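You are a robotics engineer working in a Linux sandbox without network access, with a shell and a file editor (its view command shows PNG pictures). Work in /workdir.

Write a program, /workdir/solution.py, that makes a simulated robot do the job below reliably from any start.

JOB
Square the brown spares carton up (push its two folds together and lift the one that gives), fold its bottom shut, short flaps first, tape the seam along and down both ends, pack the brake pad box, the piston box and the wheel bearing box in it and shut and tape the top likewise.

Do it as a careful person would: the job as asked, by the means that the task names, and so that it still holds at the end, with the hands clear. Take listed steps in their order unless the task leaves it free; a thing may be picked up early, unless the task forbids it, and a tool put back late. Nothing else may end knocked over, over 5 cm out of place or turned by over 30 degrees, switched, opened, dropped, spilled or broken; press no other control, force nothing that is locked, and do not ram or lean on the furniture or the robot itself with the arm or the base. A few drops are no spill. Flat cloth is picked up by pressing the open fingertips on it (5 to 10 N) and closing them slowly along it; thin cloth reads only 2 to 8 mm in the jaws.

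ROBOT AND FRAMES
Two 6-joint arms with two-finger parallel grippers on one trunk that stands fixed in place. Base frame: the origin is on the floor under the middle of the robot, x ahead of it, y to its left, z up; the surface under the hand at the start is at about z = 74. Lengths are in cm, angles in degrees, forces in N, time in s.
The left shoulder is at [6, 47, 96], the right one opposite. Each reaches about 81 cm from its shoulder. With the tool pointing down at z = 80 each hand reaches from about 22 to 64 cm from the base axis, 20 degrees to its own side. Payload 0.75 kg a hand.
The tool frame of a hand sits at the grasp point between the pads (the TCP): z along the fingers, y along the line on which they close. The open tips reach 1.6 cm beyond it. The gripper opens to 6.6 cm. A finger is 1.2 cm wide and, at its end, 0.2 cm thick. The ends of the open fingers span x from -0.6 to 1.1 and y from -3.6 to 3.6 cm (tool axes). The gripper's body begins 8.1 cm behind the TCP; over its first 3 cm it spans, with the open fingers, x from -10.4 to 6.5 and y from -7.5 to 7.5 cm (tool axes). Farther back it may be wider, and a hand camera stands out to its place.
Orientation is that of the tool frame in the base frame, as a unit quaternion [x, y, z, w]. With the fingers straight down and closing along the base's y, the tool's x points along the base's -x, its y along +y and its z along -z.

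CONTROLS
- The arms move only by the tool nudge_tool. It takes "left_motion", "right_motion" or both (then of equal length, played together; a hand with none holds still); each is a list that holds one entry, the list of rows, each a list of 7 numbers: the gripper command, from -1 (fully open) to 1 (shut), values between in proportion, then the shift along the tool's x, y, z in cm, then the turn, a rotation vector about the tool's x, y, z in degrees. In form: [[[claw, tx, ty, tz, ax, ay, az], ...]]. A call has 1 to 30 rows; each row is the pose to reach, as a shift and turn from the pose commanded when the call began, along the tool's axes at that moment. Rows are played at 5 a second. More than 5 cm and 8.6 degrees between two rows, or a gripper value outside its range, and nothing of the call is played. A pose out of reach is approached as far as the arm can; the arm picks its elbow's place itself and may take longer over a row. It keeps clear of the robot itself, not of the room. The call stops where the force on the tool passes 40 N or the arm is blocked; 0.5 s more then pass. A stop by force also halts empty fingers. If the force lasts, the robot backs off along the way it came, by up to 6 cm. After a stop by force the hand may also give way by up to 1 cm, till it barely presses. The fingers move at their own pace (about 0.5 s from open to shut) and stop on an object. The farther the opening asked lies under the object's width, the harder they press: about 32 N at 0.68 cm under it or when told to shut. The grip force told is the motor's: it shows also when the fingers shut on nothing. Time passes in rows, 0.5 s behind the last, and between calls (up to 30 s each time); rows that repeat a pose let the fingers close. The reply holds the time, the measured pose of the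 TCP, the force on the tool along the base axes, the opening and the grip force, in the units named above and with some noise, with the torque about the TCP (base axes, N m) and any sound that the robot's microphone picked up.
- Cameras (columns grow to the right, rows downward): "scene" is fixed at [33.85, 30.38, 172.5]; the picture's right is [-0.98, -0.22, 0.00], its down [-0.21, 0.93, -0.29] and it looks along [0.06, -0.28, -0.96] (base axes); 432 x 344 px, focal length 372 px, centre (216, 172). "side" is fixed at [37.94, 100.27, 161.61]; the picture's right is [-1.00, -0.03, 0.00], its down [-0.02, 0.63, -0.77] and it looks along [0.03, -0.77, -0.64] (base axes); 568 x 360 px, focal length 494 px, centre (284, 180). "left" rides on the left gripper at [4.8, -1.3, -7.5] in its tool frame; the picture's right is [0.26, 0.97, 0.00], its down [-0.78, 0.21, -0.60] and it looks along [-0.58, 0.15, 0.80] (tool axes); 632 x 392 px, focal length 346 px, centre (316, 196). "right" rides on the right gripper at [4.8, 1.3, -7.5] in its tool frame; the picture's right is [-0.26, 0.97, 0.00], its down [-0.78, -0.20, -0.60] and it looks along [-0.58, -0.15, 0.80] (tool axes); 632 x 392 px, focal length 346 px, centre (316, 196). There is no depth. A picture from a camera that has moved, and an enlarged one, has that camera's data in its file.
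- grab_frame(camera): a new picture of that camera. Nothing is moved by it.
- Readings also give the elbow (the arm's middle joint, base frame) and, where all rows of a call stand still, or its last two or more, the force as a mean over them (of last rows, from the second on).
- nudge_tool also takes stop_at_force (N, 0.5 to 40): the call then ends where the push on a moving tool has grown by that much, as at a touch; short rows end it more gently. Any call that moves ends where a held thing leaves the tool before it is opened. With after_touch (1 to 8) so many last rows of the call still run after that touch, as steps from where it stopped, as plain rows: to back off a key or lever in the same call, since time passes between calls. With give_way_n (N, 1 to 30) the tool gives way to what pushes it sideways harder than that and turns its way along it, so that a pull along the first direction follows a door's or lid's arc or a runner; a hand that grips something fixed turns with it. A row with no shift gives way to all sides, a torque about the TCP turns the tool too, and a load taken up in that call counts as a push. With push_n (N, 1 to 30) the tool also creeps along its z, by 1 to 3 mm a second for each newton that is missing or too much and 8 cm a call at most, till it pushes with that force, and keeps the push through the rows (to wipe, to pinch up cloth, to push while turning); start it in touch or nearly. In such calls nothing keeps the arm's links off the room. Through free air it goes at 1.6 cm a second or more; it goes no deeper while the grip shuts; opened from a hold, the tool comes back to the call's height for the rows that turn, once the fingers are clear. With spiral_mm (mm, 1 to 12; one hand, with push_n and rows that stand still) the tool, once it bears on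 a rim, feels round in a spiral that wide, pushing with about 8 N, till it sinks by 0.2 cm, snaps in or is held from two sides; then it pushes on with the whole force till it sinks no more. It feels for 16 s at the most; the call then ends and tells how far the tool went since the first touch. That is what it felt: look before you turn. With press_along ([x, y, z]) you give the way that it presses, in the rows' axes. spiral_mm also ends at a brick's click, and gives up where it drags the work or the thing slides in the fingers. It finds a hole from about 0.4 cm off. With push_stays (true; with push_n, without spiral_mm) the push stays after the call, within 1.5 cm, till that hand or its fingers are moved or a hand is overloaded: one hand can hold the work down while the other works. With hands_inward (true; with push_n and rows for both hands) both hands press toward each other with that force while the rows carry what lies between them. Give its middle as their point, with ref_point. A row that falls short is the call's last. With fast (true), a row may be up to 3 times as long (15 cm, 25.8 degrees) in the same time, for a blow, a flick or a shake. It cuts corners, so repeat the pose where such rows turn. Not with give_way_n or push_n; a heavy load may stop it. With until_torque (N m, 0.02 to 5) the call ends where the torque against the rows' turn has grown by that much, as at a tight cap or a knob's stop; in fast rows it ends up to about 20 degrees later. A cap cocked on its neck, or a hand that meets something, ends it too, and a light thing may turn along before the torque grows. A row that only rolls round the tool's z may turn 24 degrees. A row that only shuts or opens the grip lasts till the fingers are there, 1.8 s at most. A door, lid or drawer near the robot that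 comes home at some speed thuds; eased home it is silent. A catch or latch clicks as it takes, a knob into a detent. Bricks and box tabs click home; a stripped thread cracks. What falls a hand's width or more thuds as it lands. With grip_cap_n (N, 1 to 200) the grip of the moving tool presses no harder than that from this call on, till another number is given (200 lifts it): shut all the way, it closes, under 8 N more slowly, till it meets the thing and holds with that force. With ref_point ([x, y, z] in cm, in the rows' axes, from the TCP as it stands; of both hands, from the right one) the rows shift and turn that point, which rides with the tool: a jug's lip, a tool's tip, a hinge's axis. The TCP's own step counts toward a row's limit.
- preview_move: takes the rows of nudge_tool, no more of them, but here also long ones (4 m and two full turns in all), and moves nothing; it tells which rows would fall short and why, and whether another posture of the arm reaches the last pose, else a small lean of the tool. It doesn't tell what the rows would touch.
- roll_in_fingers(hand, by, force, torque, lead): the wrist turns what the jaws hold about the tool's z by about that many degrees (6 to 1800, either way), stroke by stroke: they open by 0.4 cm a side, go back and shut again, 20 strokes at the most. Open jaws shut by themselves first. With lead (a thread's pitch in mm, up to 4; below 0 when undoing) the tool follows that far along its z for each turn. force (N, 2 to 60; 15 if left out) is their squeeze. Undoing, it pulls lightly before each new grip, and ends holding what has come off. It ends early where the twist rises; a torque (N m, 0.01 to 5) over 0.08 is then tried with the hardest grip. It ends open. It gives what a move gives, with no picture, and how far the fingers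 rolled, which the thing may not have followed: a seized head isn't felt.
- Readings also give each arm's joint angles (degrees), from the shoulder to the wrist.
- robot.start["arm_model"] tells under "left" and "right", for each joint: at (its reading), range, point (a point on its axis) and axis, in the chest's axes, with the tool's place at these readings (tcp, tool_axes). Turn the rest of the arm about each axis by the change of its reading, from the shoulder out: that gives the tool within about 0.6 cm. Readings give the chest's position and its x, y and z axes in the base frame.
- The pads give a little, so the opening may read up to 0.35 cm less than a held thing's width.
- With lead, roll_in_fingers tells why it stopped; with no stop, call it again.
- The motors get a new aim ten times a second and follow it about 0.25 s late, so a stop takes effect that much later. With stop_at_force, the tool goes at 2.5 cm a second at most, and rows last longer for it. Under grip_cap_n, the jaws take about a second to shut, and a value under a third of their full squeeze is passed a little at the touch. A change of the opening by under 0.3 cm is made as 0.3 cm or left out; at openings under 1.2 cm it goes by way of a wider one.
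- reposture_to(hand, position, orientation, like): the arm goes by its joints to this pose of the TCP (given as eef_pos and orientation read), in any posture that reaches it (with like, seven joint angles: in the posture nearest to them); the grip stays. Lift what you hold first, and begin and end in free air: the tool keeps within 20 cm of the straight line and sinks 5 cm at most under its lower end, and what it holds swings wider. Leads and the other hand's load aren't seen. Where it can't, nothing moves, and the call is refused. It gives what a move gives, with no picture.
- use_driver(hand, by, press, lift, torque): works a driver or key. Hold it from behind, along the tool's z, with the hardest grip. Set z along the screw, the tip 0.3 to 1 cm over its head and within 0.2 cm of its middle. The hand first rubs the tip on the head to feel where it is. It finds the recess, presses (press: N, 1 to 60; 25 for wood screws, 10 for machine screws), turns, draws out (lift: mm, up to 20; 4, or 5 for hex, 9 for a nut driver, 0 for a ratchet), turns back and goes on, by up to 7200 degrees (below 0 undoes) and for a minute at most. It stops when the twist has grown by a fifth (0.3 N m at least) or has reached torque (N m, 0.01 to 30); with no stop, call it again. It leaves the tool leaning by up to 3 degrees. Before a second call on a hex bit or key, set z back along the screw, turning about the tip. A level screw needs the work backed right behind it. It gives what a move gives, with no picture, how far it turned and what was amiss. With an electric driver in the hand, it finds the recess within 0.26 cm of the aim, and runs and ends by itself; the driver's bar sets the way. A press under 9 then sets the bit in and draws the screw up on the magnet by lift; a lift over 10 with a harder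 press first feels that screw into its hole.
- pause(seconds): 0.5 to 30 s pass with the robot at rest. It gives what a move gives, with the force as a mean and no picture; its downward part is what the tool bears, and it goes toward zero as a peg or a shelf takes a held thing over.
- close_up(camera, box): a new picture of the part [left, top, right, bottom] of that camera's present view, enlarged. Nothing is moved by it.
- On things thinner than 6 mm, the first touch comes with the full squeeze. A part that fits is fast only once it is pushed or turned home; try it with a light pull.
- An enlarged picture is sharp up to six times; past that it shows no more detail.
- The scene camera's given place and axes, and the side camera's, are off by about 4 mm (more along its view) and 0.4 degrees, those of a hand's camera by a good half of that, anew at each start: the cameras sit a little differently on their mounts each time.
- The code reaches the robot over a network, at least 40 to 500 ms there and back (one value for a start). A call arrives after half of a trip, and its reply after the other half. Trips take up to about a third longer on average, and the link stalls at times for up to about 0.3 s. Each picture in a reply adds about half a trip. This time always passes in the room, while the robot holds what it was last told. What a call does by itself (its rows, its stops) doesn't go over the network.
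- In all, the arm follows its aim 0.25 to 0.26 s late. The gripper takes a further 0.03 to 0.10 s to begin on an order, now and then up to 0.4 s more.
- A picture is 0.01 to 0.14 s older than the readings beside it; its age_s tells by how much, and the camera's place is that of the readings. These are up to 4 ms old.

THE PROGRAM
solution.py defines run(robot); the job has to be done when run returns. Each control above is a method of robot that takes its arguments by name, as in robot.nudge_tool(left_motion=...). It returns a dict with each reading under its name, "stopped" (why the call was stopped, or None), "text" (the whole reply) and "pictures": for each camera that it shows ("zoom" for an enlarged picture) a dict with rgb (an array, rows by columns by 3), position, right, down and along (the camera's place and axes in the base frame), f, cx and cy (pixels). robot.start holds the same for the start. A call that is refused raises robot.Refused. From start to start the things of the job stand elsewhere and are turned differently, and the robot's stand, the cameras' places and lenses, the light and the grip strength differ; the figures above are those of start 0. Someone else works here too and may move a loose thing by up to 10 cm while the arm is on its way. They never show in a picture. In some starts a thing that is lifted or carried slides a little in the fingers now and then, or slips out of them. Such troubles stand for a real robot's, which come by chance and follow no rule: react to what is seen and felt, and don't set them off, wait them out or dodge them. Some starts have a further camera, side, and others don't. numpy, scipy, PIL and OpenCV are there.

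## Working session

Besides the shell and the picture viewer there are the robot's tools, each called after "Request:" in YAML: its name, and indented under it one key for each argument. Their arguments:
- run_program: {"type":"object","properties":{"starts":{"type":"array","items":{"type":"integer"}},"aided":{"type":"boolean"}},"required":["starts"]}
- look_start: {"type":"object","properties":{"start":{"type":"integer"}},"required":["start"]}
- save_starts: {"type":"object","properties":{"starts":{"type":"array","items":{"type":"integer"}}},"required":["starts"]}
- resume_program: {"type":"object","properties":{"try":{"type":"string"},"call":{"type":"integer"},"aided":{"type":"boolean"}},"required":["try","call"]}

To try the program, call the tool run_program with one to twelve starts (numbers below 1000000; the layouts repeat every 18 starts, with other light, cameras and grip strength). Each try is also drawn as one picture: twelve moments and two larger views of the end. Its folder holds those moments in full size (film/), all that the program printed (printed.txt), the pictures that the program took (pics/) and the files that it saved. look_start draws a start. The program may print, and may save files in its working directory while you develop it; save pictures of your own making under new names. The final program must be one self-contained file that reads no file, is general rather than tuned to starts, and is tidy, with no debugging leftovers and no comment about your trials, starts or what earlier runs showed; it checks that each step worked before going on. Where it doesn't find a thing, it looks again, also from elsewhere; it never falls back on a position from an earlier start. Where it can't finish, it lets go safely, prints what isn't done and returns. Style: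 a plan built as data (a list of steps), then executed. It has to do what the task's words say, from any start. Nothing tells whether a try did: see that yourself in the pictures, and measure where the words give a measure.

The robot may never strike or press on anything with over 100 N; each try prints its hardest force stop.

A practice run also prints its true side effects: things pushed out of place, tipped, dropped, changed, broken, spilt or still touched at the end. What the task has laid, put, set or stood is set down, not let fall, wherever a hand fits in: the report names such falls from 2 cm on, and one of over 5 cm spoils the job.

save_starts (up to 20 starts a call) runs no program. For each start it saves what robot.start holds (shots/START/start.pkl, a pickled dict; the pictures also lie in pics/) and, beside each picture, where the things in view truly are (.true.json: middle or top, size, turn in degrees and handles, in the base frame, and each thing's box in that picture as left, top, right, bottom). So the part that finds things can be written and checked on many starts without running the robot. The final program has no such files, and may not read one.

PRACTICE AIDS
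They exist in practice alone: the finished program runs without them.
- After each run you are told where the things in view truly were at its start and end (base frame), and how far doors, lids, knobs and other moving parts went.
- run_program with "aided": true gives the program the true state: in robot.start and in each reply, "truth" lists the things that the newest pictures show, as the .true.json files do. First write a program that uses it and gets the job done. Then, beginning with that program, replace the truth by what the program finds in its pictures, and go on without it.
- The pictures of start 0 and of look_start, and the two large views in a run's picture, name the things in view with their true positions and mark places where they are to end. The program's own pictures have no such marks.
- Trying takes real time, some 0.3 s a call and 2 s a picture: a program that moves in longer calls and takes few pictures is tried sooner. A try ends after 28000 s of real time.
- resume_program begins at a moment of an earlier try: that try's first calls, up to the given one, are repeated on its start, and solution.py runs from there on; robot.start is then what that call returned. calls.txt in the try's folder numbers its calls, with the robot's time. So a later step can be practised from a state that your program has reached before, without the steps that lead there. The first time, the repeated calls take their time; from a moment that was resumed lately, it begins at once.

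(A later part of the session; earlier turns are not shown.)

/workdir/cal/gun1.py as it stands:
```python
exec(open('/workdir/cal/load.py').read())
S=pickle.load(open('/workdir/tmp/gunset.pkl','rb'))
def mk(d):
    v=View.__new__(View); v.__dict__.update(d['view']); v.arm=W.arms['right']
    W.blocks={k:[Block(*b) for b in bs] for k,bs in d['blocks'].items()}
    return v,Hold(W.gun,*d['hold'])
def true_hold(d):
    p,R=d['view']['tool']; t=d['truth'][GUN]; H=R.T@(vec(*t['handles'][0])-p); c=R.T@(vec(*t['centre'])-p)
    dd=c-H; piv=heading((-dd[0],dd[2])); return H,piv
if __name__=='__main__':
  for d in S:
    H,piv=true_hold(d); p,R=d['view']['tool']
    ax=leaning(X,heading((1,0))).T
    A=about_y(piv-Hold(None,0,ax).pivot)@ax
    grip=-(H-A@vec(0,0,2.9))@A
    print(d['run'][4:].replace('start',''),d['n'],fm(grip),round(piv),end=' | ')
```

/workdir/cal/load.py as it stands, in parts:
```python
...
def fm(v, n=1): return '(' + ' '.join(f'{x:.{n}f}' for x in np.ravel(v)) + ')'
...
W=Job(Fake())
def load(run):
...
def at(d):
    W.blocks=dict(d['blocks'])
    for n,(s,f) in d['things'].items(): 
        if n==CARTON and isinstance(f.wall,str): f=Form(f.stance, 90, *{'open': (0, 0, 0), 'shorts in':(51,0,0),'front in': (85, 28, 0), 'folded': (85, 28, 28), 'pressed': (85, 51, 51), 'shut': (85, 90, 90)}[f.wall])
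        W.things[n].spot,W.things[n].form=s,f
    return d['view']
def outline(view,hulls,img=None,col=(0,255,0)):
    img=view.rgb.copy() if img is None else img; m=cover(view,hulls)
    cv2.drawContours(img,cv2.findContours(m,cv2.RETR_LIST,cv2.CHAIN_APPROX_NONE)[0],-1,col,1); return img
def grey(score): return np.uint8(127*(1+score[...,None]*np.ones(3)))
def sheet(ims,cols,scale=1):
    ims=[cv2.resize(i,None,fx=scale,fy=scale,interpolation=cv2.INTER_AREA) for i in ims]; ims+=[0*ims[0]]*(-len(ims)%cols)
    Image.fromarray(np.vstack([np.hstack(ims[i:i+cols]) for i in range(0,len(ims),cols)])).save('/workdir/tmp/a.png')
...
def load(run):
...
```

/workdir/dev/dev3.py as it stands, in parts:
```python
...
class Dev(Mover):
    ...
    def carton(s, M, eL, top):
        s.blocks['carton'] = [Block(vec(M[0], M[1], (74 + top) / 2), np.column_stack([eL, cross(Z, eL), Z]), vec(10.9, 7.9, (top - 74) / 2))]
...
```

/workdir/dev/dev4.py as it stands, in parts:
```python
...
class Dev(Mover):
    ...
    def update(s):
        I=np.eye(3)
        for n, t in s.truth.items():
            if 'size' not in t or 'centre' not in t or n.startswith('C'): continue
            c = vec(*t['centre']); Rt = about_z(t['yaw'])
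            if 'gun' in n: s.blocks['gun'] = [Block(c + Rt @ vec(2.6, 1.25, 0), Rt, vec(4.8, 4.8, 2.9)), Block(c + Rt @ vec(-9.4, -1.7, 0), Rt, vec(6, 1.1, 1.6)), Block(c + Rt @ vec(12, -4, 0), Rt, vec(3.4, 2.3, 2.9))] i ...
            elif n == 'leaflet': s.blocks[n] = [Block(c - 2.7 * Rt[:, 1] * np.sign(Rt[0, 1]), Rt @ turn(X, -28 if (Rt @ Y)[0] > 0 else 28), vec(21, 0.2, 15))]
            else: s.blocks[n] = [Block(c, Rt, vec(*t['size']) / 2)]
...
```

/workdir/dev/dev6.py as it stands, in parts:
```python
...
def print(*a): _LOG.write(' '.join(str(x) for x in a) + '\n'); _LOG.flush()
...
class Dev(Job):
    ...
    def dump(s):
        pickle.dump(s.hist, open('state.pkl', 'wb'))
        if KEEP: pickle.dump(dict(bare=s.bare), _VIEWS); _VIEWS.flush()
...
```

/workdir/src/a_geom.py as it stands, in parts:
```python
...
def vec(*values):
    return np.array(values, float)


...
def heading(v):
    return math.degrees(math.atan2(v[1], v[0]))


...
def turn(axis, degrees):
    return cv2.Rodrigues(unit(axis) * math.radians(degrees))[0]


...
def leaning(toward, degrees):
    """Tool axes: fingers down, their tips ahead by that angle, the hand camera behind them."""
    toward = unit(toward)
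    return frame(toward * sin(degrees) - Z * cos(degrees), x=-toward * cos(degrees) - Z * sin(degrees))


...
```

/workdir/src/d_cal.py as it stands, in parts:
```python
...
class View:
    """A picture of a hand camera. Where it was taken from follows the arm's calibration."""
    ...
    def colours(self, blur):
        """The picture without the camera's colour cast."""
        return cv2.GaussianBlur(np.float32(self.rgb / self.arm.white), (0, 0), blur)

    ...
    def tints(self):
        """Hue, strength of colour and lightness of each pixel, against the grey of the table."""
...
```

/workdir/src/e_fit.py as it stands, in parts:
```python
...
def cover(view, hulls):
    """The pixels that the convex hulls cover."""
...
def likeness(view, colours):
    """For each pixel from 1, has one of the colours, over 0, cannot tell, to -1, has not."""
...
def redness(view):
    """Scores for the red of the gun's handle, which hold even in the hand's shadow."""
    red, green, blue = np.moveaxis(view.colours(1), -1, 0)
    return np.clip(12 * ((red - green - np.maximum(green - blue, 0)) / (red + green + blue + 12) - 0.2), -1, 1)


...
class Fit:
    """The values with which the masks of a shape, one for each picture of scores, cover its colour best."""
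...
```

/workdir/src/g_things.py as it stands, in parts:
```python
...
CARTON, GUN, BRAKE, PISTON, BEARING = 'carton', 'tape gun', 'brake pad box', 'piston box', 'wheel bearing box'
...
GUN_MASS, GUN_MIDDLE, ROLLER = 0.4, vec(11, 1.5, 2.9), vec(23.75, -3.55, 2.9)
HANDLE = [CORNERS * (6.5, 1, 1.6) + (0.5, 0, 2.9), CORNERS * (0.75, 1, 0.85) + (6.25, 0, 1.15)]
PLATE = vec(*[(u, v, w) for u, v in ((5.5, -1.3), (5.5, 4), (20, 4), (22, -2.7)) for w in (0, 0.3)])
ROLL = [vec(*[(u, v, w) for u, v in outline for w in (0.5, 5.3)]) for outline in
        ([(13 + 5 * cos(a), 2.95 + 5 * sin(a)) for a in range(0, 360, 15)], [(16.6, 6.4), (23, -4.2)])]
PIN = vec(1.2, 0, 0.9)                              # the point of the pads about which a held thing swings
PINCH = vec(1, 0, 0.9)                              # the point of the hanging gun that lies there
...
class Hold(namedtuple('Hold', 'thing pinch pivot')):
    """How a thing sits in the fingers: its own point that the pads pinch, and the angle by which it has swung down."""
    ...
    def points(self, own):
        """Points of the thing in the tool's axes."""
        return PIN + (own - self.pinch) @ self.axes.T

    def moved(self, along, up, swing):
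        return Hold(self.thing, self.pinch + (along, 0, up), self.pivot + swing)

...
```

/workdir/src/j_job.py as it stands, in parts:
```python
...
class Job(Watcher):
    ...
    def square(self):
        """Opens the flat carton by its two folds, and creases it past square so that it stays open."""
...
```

```bash
cd /workdir && grep "hold tape" runs/119_start24/log.txt | cut -c1-140; cat cal/gun4.py | head -60; cat > tmp/s.py <<'E'
exec(open('/workdir/cal/load.py').read())
L=load('119_start24'); ims=[]
for n in (136,139):
    v=at(L[n]); h=L[n]['hold']; hulls=[v.tool[0]+h.points(x)@v.tool[1].T for x in HANDLE+ROLL+[PLATE]]
    im=v.rgb.copy()
    for x in hulls: im=outline(v,[x],im)
    tape = likeness(v, ['tape'])
    ims+=[im,grey(redness(v)),grey(tape * ((tape > 0) | (v.tints[2] < 1.1)))]
sheet(ims,3,0.65)
E
python3 tmp/s.py
```

```text
  [683] v74 hold tape g (-0.3 0.2 -13.6 -0.1 0.2) mis 0.128 w 2.16 err(0.0 0.0 0.1) piv 81.4 true 81.5
  [686] v75 hold tape g (0.4 0.1 0.9 -0.1 0.2) mis 0.041 w 2.16 err(0.1 0.1 -0.1) piv 100.2 true 99.5
  [689] v76 hold tape g (-0.7 0.2 -6.3 0.2 0.2) mis 0.038 w 2.16 err(0.6 0.2 0.5) piv 101.7 true 107.7
  [691] v77 hold tape g (-0.2 0.3 -2.9 0.2 0.2) mis 0.081 w 2.16 err(1.0 0.2 0.6) piv 105.1 true 113.9
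  [702] v78 hold tape g (1.4 -0.4 7.6 0.3 0.2) mis 0.042 w 2.16 err(0.0 -0.1 0.1) piv 112.7 true 113.7
  [781] v79 hold tape g (-0.3 0.0 5.9 1.4 0.2) mis 0.043 w 2.16 err(0.1 0.1 -0.2) piv 118.6 true 119.4
  [1274] v136 hold tape g (-0.2 0.2 -14.9 0.0 0.2) mis 0.130 w 2.16 err(0.1 0.1 0.1) piv 80.1 true 80.8
  [1278] v137 hold tape g (0.2 0.0 2.0 -0.3 0.2) mis 0.053 w 2.16 err(0.0 0.1 0.1) piv 100.1 true 98.6
  [1281] v138 hold tape g (-0.5 0.2 -6.3 0.1 0.1) mis 0.039 w 2.16 err(0.5 0.2 0.5) piv 101.7 true 106.8
  [1283] v139 hold tape g (-0.3 0.2 -3.3 0.1 0.2) mis 0.075 w 2.16 err(0.8 0.1 0.7) piv 104.7 true 112.8
  [1290] v140 hold tape g (1.3 -0.4 7.9 0.0 0.2) mis 0.041 w 2.16 err(0.1 0.0 -0.1) piv 115.9 true 116.8
  [1459] v161 hold tape g (-0.2 0.3 -14.4 -0.0 0.2) mis 0.127 w 2.16 err(0.1 0.0 0.0) piv 80.6 true 81.0
  [1463] v162 hold tape g (-0.0 0.1 2.3 -0.2 0.2) mis 0.063 w 2.16 err(0.1 0.1 0.3) piv 100.9 true 100.1
  [1465] v163 hold tape g (-0.3 0.2 -5.5 -0.0 0.2) mis 0.034 w 2.18 err(0.5 0.1 0.4) piv 102.5 true 106.9
  [1467] v164 hold tape g (-0.3 0.1 -3.5 0.1 0.2) mis 0.060 w 2.16 err(0.8 0.1 0.6) piv 104.5 true 111.9
  [1476] v165 hold tape g (1.4 -0.4 13.9 -0.1 0.2) mis 0.042 w 2.16 err(0.0 0.1 -0.1) piv 121.9 true 122.4
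__name__='x'; exec(open('/workdir/cal/gun1.py').read())
import re
ax0=leaning(X,0).T; p0=Hold(None,0,ax0).pivot
def axes(piv): return about_y(piv-p0)@ax0
OFF={}
for r in {d['run'] for d in S}:
    src='115_start11' if r.startswith('117') else r
    e=np.array(re.findall(r'ok carton.*? err\((\S+) (\S+) ',open(f'/workdir/runs/{src}/log.txt').read()),float); OFF[r]=np.r_[np.median(e,0),0]
PIN=vec(1.2,0,0.9)
def truth_hold(d):
    H,piv=true_hold(d); H=H+d['view']['tool'][1].T@OFF[d['run']]; A=axes(piv); return Hold(W.gun,H-A@vec(0,0,2.9),A)
def pin(h): return (PIN-h.origin)@h.axes
def hold_at(g,piv): A=axes(piv); return Hold(W.gun,PIN-A@g,A)
class PFit(Fit):
    def __init__(s,scores,masks,guess,steps,cost): s.cost=cost; super().__init__(scores,masks,guess,steps)
    def merit(s,v): return super().merit(v)-s.cost(v)
def fit(d,g0,k,fill,kg=0,shadow=2/3):
    v,h=mk(d); p,R=v.tool
    def placed(hulls,x=0,z=0,piv=h.pivot,give=0):
        hh=hold_at(g0+(x,0,z),piv); return [p+hh.points(hull)@(R@turn(X,give)).T for hull in hulls]
    def masks(*values):
        plate,handle,roll=(cover(v,placed(hulls,*values)) for hulls in ([PLATE],HANDLE,ROLL))
        return [np.uint8(handle>plate),np.uint8(roll>plate|handle)]
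    red=np.minimum(likeness(v,['red']),np.clip((v.tints[2]-0.2)*20,-1,1)); red[int(len(red)*shadow):]=0
    tape=W.scores(W.gun,[v],placed(ROLL),['tape'])[0]
    if fill==1: tape=filled(tape)
    if fill==2: tape[(tape<0)&(v.tints[2]>1.1)]=0
    if fill==3: tape=likeness(v,['tape']); tape[(tape<0)&(v.tints[2]>1.1)]=0
    f=max((PFit([red,tape],masks,(0,0,h.pivot+s,0),(.3,.3,3,1),lambda q:k*(q[0]**2+q[1]**2)+kg*q[3]**2) for s in (0,-9,9)),key=lambda f:f.best)
    return hold_at(g0+(f.values[0],0,f.values[1]),f.values[2]),f
def bench(*a,**kw):
    E=[]
    for i,d in enumerate(S):
        t=truth_hold(d)
        if t.pivot<98 or i%STEP: continue
        h,f=fit(d,*a,**kw); e=(h.points(ROLLER)-t.points(ROLLER))@t.axes; E.append((e[0],e[2],h.pivot-t.pivot,t.pivot,f.misfit,i,*f.values[[0,1,3]]))
    E=np.array(E); o=''
    for lo,hi in ((98,113),(113,140)):
        s=E[(E[:,3]>=lo)&(E[:,3]<hi)]; o+=f' | n{len(s)} u {s[:,0].mean():.2f}±{s[:,0].std():.2f} mx{np.abs(s[:,0]).max():.1f} w {s[:,1].mean():.2f}±{s[:,1].std():.2f} mx{np.abs(s[:,1]).max():.1f} piv {s[:,2].mean():.1f}±{s[:,2].std():.1f}'
    print(a[1:],kw,o,'mis',fm(np.percentile(E[:,4],[50,95,100]),2),flush=True); return E
STEP=1
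CACHE={}
def prep(i):
    if i not in CACHE:
        d=S[i]; v,h=mk(d); x0,x1=190,520
        rgb=cv2.GaussianBlur(np.float32(v.rgb),(0,0),1); r,g,b=np.moveaxis(rgb,-1,0); tot=r+g+b+12
        CACHE[i]=(r-g)/tot,(g-b)/tot,likeness(v,['tape']),v.tints[2]
        v.__dict__.pop('tints')
    return CACHE[i]
def fit2(i,g0,k=300,thr=0.2,ky=0,kg=0,hw=1.0,top=1.6,fill=1,wr=1,butt=-6,tw=0):
    d=S[i]; v,h=mk(d); p,R=v.tool; rr,yy,tape,light=prep(i)
    HD=[vec(*[(u,a*hw,2.9+b*top) for u in (butt,7) for a in (-1,1) for b in (-1,1)]),HANDLE[1]]
    def placed(hulls,x=0,z=0,piv=h.pivot,give=0,y=0,twist=0):
        hh=hold_at(g0+(x,y,z),piv); M=(R@turn(X,give)@about_z(twist)).T; return [p+hh.points(hull)@M for hull in hulls]
    def masks(*values):
        plate,handle,roll=(cover(v,placed(hulls,*values)) for hulls in ([PLATE],HD,ROLL))
        return [np.uint8(handle>plate),np.uint8(roll>plate|handle)]
    red=np.clip((rr-np.maximum(yy,0)*1.0-thr)*12,-1,1)
    tape=tape.copy(); tape[(tape<0)&(light>1.1)]=0
    if fill: red=cv2.morphologyEx(red,cv2.MORPH_CLOSE,np.ones((1,fill)))
```

View /workdir/tmp/a.png

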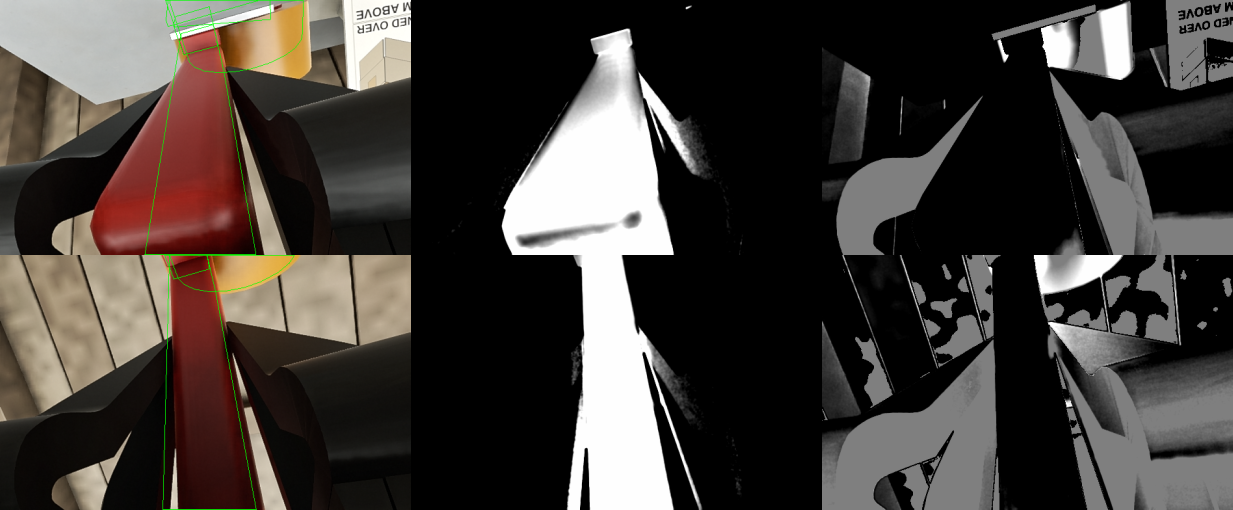

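```bash
cd /workdir && cat > cal/gun5.py <<'E'
exec(open('/workdir/cal/load.py').read())
import os,re
if not os.path.exists('/workdir/tmp/gunset2.pkl') or 'new' in sys.argv:
    S=[]
    for run in sorted(sum((glob.glob(f'/workdir/runs/{r}_*') for r in (119,120,121,122)),[])):
        if not os.path.exists(run+'/views2.pkl'): continue
        L=load(os.path.basename(run)); e=np.array(re.findall(r'ok carton.*? err\((\S+) (\S+) ',open(run+'/log.txt').read()),float)
        for n,d in L.items():
            h=d['hold']
            if d['tag']!='see_hold' or h.thing.name!=GUN or GUN not in d['truth']: continue
            v=d['view']; p,R=v.tool; t=d['truth'][GUN]; H=vec(*t['handles'][0]); dd=R.T@(vec(*t['centre'])-H); piv=heading((-dd[0],dd[2]))
            H=R.T@(H+np.r_[np.median(e,0),0]-p); A=leaning(X,piv).T; pinch=(PIN-H)@A+vec(0,0,2.9)
            S.append(dict(run=os.path.basename(run),n=n,rgb=v.rgb,white=v.arm.white,place=v.place,axes=v.axes,tool=v.tool,focal=v.focal,centre=v.centre,h=(h.pinch,h.pivot),t=(pinch,piv)))
    pickle.dump(S,open('/workdir/tmp/gunset2.pkl','wb'))
S=pickle.load(open('/workdir/tmp/gunset2.pkl','rb'))
def mk(d):
    v=View.__new__(View); v.__dict__.update({k:d[k] for k in ('rgb','place','axes','tool','focal','centre')}); v.arm=types.SimpleNamespace(white=d['white']); return v
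def red0(view,eps=12,thr=0.2,k=12):
    red, green, blue = np.moveaxis(view.colours(1), -1, 0)
    return np.clip(k * ((red - green - np.maximum(green - blue, 0)) / (red + green + blue + eps) - thr), -1, 1)
def red1(view,dark=40,**kw):
    s=red0(view,**kw); return np.where(s<0,s*np.clip((view.colours(1).sum(-1)-dark/2)/dark,0,1),s).astype(np.float32)
def fit(d,k=150,red=red0,start=0,ka=0,kg=0,**kw):
    view=mk(d); p,R=view.tool; hold=Hold(W.gun,PINCH if start else d['h'][0],d['h'][1])
    def placed(hulls, along=0, up=0, swing=0, give=0, aside=0): return [p + hold.moved(along, up, swing).points(hull + aside * Y) @ (R @ turn(X, give)).T for hull in hulls]
    def masks(*values):
        plate, handle, roll = (cover(view, placed(hulls, *values)) for hulls in ([PLATE], HANDLE, ROLL))
        return [np.uint8(handle > plate), np.uint8(roll > plate | handle)]
    tape = likeness(view, ['tape']); sc=[red(view,**kw), tape * ((tape > 0) | (view.tints[2] < 1.1))]
    f=max((Fit(sc,masks,(0,0,s,0,0),(0.3,0.3,3,1,0.1),lambda a,u,s,g,y:k*np.square(hold.pinch+(a,0,u)-PINCH).sum()+ka*y*y+kg*g*g) for s in (0,-9,9)),key=lambda f:f.best)
    return hold.moved(*f.values[:3]),f
def bench(**kw):
    E=[]
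    for i,d in enumerate(S):
        t=Hold(W.gun,d['t'][0]*(1,0,1),d['t'][1])
        if t.pivot<98: continue
        h,f=fit(d,**kw); e=(h.points(ROLLER)-t.points(ROLLER))@t.axes; E.append((e[0],e[2],h.pivot-t.pivot,t.pivot,f.misfit,i))
    E=np.array(E); o=''
    for lo,hi in ((98,113),(113,140)):
        s=E[(E[:,3]>=lo)&(E[:,3]<hi)]; o+=f' | n{len(s)} u {s[:,0].mean():.2f}±{s[:,0].std():.2f} mx{np.abs(s[:,0]).max():.1f} w {s[:,1].mean():.2f}±{s[:,1].std():.2f} mx{np.abs(s[:,1]).max():.1f} piv {s[:,2].mean():.1f}±{s[:,2].std():.1f} mx{np.abs(s[:,2]).max():.0f}'
    print({k:getattr(v,'__name__',v) for k,v in kw.items()},o,'mis',fm(np.percentile(E[:,4],[50,95,100]),2),flush=True); return E
E
cat > tmp/b1.py <<'E'
exec(open('/workdir/cal/gun5.py').read())
P=np.array([[*d['t'][0],d['t'][1]] for d in S]); P=P[P[:,3]>98]; print(len(S),'true pinch',P.mean(0),P.std(0),P.min(0),P.max(0))
bench(); bench(k=500); bench(k=1500)
E
cat > tmp/b2.py <<'E'
exec(open('/workdir/cal/gun5.py').read())
bench(red=red1); bench(red=red1,k=500); bench(eps=4,thr=0.17,k=500)
E
python3 -c "exec(open('cal/gun5.py').read())" new; (python3 tmp/b1.py > tmp/o1.txt 2>&1 & python3 tmp/b2.py > tmp/o2.txt 2>&1; wait); cat tmp/o1.txt tmp/o2.txt
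```

```text
101 true pinch [  1.17   0.05   1.13 110.58] [0.28 0.14 0.35 5.84] [ 0.49 -0.38  0.21 98.05] [  1.79   0.33   1.68 122.36]
{}  | n55 u 0.02±0.31 mx0.9 w 0.74±0.82 mx3.2 piv -1.5±2.1 mx8 | n28 u -0.18±0.27 mx0.8 w 0.50±0.63 mx3.3 piv -0.7±1.7 mx9 mis (0.04 0.07 0.07)
{'k': 500}  | n55 u 0.04±0.28 mx0.7 w 0.76±0.70 mx3.0 piv -1.5±1.8 mx7 | n28 u -0.11±0.25 mx0.7 w 0.64±0.59 mx3.1 piv -1.0±1.7 mx9 mis (0.04 0.07 0.08)
{'k': 1500}  | n55 u 0.08±0.26 mx0.5 w 0.87±0.65 mx3.0 piv -1.8±1.6 mx6 | n28 u -0.07±0.24 mx0.5 w 0.72±0.43 mx1.7 piv -1.2±1.0 mx2 mis (0.04 0.08 0.09)
{'red': 'red1'}  | n55 u 0.08±0.32 mx0.9 w 1.04±0.86 mx3.1 piv -2.4±2.3 mx9 | n28 u -0.19±0.26 mx0.7 w 0.49±0.64 mx3.3 piv -0.6±1.8 mx9 mis (0.04 0.06 0.07)
{'red': 'red1', 'k': 500}  | n55 u 0.07±0.27 mx0.8 w 1.03±0.76 mx2.9 piv -2.4±2.1 mx8 | n28 u -0.13±0.25 mx0.6 w 0.63±0.59 mx3.0 piv -1.0±1.7 mx9 mis (0.04 0.06 0.08)
{'eps': 4, 'thr': 0.17, 'k': 500}  | n55 u 0.05±0.30 mx0.8 w 1.09±0.96 mx4.1 piv -2.6±2.6 mx10 | n28 u -0.17±0.29 mx0.6 w 0.70±0.84 mx3.1 piv -1.5±2.6 mx9 mis (0.06 0.09 0.09)
```

```bash
cd /workdir && cat > tmp/b1.py <<'E'
exec(open('/workdir/cal/gun5.py').read())
E=bench(k=500); ims=[]
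for e in E[np.argsort(-np.abs(E[:,1]-0.6))][:12]:
    d=S[int(e[5])]; v=mk(d); h,f=fit(d,k=500); print(d['run'],d['n'],e[:5],'tool z',d['tool'][1][:,2],d['tool'][0],f.values)
    im=v.rgb.copy()
    for m in f.masks(*f.values): cv2.drawContours(im,cv2.findContours(m,cv2.RETR_LIST,cv2.CHAIN_APPROX_NONE)[0],-1,(0,255,0),1)
    if len(ims)<12: ims+=[im[:,150:520],grey(np.maximum(*f.scores))[:,150:520]]
sheet(ims,6,0.6)
E
python3 tmp/b1.py
```

```text
{'k': 500}  | n55 u 0.04±0.28 mx0.7 w 0.76±0.70 mx3.0 piv -1.5±1.8 mx7 | n28 u -0.11±0.25 mx0.7 w 0.64±0.59 mx3.1 piv -1.0±1.7 mx9 mis (0.04 0.07 0.08)
119_start24 77 [  0.7    3.09  -8.67 113.87   0.08] tool z [ 0.91 -0.01 -0.4 ] [ 54.15 -65.32 117.3 ] [-0.1   0.28 -2.79  0.23  0.19]
119_start33 119 [  0.24   2.96  -6.12 103.21   0.04] tool z [ 0.75  0.   -0.66] [ 52.12 -54.98 108.46] [ -0.77   0.22 -10.9   -0.33  -0.  ]
119_start24 139 [  0.67   2.72  -7.44 112.75   0.08] tool z [ 0.92 -0.02 -0.4 ] [ 55.64 -65.29 117.49] [ 0.03  0.25 -2.68  0.07  0.2 ]
119_start24 164 [  0.52   2.27  -6.45 111.92   0.07] tool z [ 0.91 -0.01 -0.42] [ 56.55 -64.8  116.79] [ 0.1   0.19 -2.53  0.1   0.19]
119_start24 76 [  0.44   1.99  -5.52 107.7    0.04] tool z [ 0.86 -0.01 -0.51] [ 54.18 -65.24 114.24] [-0.4   0.26 -5.81  0.17  0.18]
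119_start33 66 [  0.27   1.95  -3.27 101.09   0.03] tool z [ 0.79  0.01 -0.61] [ 50.69 -54.51 110.47] [ 0.4   0.31 -5.37  0.23  0.02]
119_start24 138 [  0.47   1.65  -4.44 106.8    0.04] tool z [ 0.86 -0.02 -0.5 ] [ 55.59 -65.01 114.25] [-0.23  0.24 -5.64  0.03  0.12]
119_start33 122 [  0.03   1.65  -2.02 110.5    0.04] tool z [ 0.71  0.01 -0.7 ] [ 53.67 -54.92 103.41] [-0.29 -0.03 -0.85  0.69  0.05]
119_start20 66 [  0.4    1.64  -3.27 107.42   0.05] tool z [ 0.79 -0.   -0.61] [ 50.64 -50.   110.78] [ 0.37  0.28 -2.84 -0.58  0.02]
119_start33 120 [  0.16   1.62  -2.35 110.72   0.05] tool z [ 0.86  0.01 -0.5 ] [ 51.91 -54.96 114.14] [ 0.75 -0.2   0.37  0.07  0.07]
119_start24 137 [ 0.26 -0.32  1.22 98.57  0.06] tool z [ 0.79 -0.02 -0.61] [ 55.53 -65.09 110.22] [ 0.19  0.05  1.72 -0.27  0.17]
119_start24 163 [  0.33   1.5   -4.   106.92   0.03] tool z [ 0.86 -0.02 -0.5 ] [ 56.54 -64.65 114.32] [ 0.03  0.24 -5.08 -0.06  0.19]
```

View /workdir/tmp/a.png

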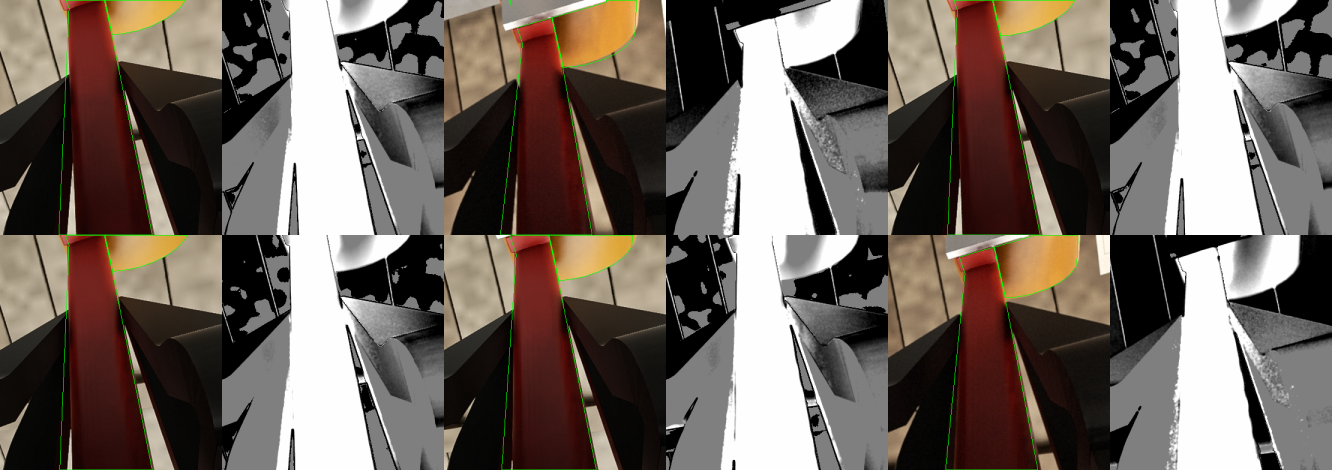

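```bash
cd /workdir && cat > tmp/b1.py <<'E'
exec(open('/workdir/cal/gun5.py').read())
S=[d for d in S if d['tool'][0][1]>-25]
bench(); bench(k=400); bench(k=400,thr=0.24); bench(k=400,thr=0.28)
E
cat > tmp/b2.py <<'E'
exec(open('/workdir/cal/gun5.py').read())
S=[d for d in S if d['tool'][0][1]<-25]
bench(k=400); bench(k=400,thr=0.24); bench(k=400,thr=0.28);bench(k=400,eps=30)
E
(python3 tmp/b1.py > tmp/o1.txt 2>&1 & python3 tmp/b2.py > tmp/o2.txt 2>&1; wait); cat tmp/o1.txt tmp/o2.txt
```

```text
{}  | n16 u -0.05±0.23 mx0.5 w 0.24±0.31 mx0.8 piv -0.5±0.7 mx2 | n4 u -0.09±0.11 mx0.3 w 0.43±0.11 mx0.6 piv -0.7±0.2 mx1 mis (0.04 0.06 0.07)
{'k': 400}  | n16 u 0.00±0.21 mx0.4 w 0.36±0.28 mx0.9 piv -0.8±0.7 mx2 | n4 u -0.01±0.10 mx0.2 w 0.62±0.13 mx0.8 piv -1.1±0.2 mx1 mis (0.05 0.07 0.07)
{'k': 400, 'thr': 0.24}  | n16 u 0.05±0.23 mx0.6 w 0.40±0.34 mx1.0 piv -0.7±0.8 mx2 | n4 u 0.02±0.13 mx0.2 w 0.61±0.23 mx1.0 piv -1.0±0.4 mx2 mis (0.05 0.07 0.07)
{'k': 400, 'thr': 0.28}  | n16 u 0.12±0.24 mx0.5 w 0.52±0.38 mx1.1 piv -0.9±0.9 mx2 | n4 u 0.09±0.12 mx0.3 w 0.71±0.19 mx1.0 piv -1.1±0.3 mx2 mis (0.05 0.08 0.10)
{'k': 400}  | n39 u 0.05±0.30 mx0.6 w 0.92±0.76 mx3.0 piv -1.8±2.0 mx7 | n24 u -0.15±0.25 mx0.6 w 0.61±0.63 mx3.0 piv -0.9±1.7 mx8 mis (0.04 0.08 0.09)
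{'k': 400, 'thr': 0.24}  | n39 u 0.09±0.32 mx0.8 w 0.91±0.77 mx2.8 piv -1.6±2.0 mx8 | n24 u -0.09±0.20 mx0.4 w 0.60±0.36 mx1.5 piv -0.6±0.7 mx2 mis (0.04 0.06 0.09)
{'k': 400, 'thr': 0.28}  | n39 u 0.13±0.32 mx0.8 w 0.86±0.75 mx2.9 piv -1.3±2.0 mx8 | n24 u -0.03±0.21 mx0.3 w 0.67±0.34 mx1.5 piv -0.7±0.8 mx2 mis (0.04 0.07 0.12)
{'k': 400, 'eps': 30}  | n39 u 0.01±0.23 mx0.4 w 0.63±0.51 mx1.8 piv -0.8±1.2 mx3 | n24 u -0.13±0.18 mx0.5 w 0.50±0.39 mx1.4 piv -0.4±0.9 mx2 mis (0.03 0.08 0.16)
```

```bash
cd /workdir && cat > tmp/b1.py <<'E'
exec(open('/workdir/cal/gun5.py').read())
A=S; S=[d for d in A if d['tool'][0][1]>-25]
bench(k=250,eps=30); bench(k=250,eps=22); bench(k=250,eps=30,red=red1);bench(k=250,eps=45,thr=0.17);bench(k=250,eps=45,red=red1,dark=50)
S=[d for d in A if d['tool'][0][1]<-25]; bench(k=250,eps=45,red=red1,dark=50)
E
cat > tmp/b2.py <<'E'
exec(open('/workdir/cal/gun5.py').read())
S=[d for d in S if d['tool'][0][1]<-25]
bench(k=250,eps=30); bench(k=250,eps=22); bench(k=250,eps=30,red=red1);bench(k=250,eps=45,thr=0.17)
E
(python3 tmp/b1.py > tmp/o1.txt 2>&1 & python3 tmp/b2.py > tmp/o2.txt 2>&1; wait); cat tmp/o1.txt tmp/o2.txt
```

```text
{'k': 250, 'eps': 30}  | n16 u -0.00±0.22 mx0.5 w 0.33±0.25 mx0.8 piv -0.6±0.7 mx2 | n4 u -0.02±0.09 mx0.1 w 0.50±0.18 mx0.8 piv -0.7±0.4 mx1 mis (0.03 0.05 0.06)
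{'k': 250, 'eps': 22}  | n16 u -0.01±0.22 mx0.5 w 0.29±0.24 mx0.8 piv -0.5±0.7 mx2 | n4 u -0.06±0.13 mx0.3 w 0.46±0.18 mx0.8 piv -0.7±0.3 mx1 mis (0.04 0.05 0.06)
{'k': 250, 'eps': 30, 'red': 'red1'}  | n16 u -0.01±0.23 mx0.6 w 0.30±0.26 mx0.7 piv -0.6±0.7 mx2 | n4 u -0.03±0.10 mx0.2 w 0.52±0.13 mx0.7 piv -0.8±0.2 mx1 mis (0.03 0.05 0.05)
{'k': 250, 'eps': 45, 'thr': 0.17}  | n16 u -0.01±0.23 mx0.6 w 0.35±0.22 mx0.7 piv -0.7±0.6 mx2 | n4 u -0.06±0.15 mx0.3 w 0.47±0.16 mx0.7 piv -0.7±0.3 mx1 mis (0.03 0.05 0.07)
{'k': 250, 'eps': 45, 'red': 'red1', 'dark': 50}  | n16 u 0.02±0.24 mx0.6 w 0.34±0.23 mx0.7 piv -0.6±0.8 mx3 | n4 u -0.03±0.09 mx0.1 w 0.50±0.21 mx0.8 piv -0.7±0.4 mx1 mis (0.03 0.04 0.05)
{'k': 250, 'eps': 45, 'red': 'red1', 'dark': 50}  | n39 u 0.04±0.24 mx0.5 w 0.79±0.50 mx2.1 piv -1.3±1.2 mx3 | n24 u -0.14±0.19 mx0.5 w 0.50±0.35 mx1.3 piv -0.4±0.7 mx2 mis (0.02 0.04 0.06)
{'k': 250, 'eps': 30}  | n39 u -0.01±0.25 mx0.5 w 0.59±0.50 mx1.9 piv -0.7±1.1 mx3 | n24 u -0.14±0.20 mx0.5 w 0.46±0.40 mx1.3 piv -0.3±0.9 mx2 mis (0.03 0.08 0.17)
{'k': 250, 'eps': 22}  | n39 u 0.03±0.32 mx0.8 w 0.80±0.74 mx3.0 piv -1.3±1.9 mx8 | n24 u -0.17±0.19 mx0.5 w 0.46±0.36 mx1.2 piv -0.4±0.8 mx2 mis (0.03 0.07 0.12)
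{'k': 250, 'eps': 30, 'red': 'red1'}  | n39 u 0.05±0.27 mx0.6 w 0.91±0.65 mx2.7 piv -1.8±1.9 mx8 | n24 u -0.17±0.19 mx0.5 w 0.46±0.37 mx1.5 piv -0.4±0.7 mx1 mis (0.02 0.05 0.06)
{'k': 250, 'eps': 45, 'thr': 0.17}  | n39 u -0.04±0.22 mx0.4 w 0.53±0.44 mx1.6 piv -0.6±1.0 mx3 | n24 u -0.19±0.19 mx0.5 w 0.39±0.43 mx1.4 piv -0.2±0.9 mx2 mis (0.03 0.09 0.18)
```

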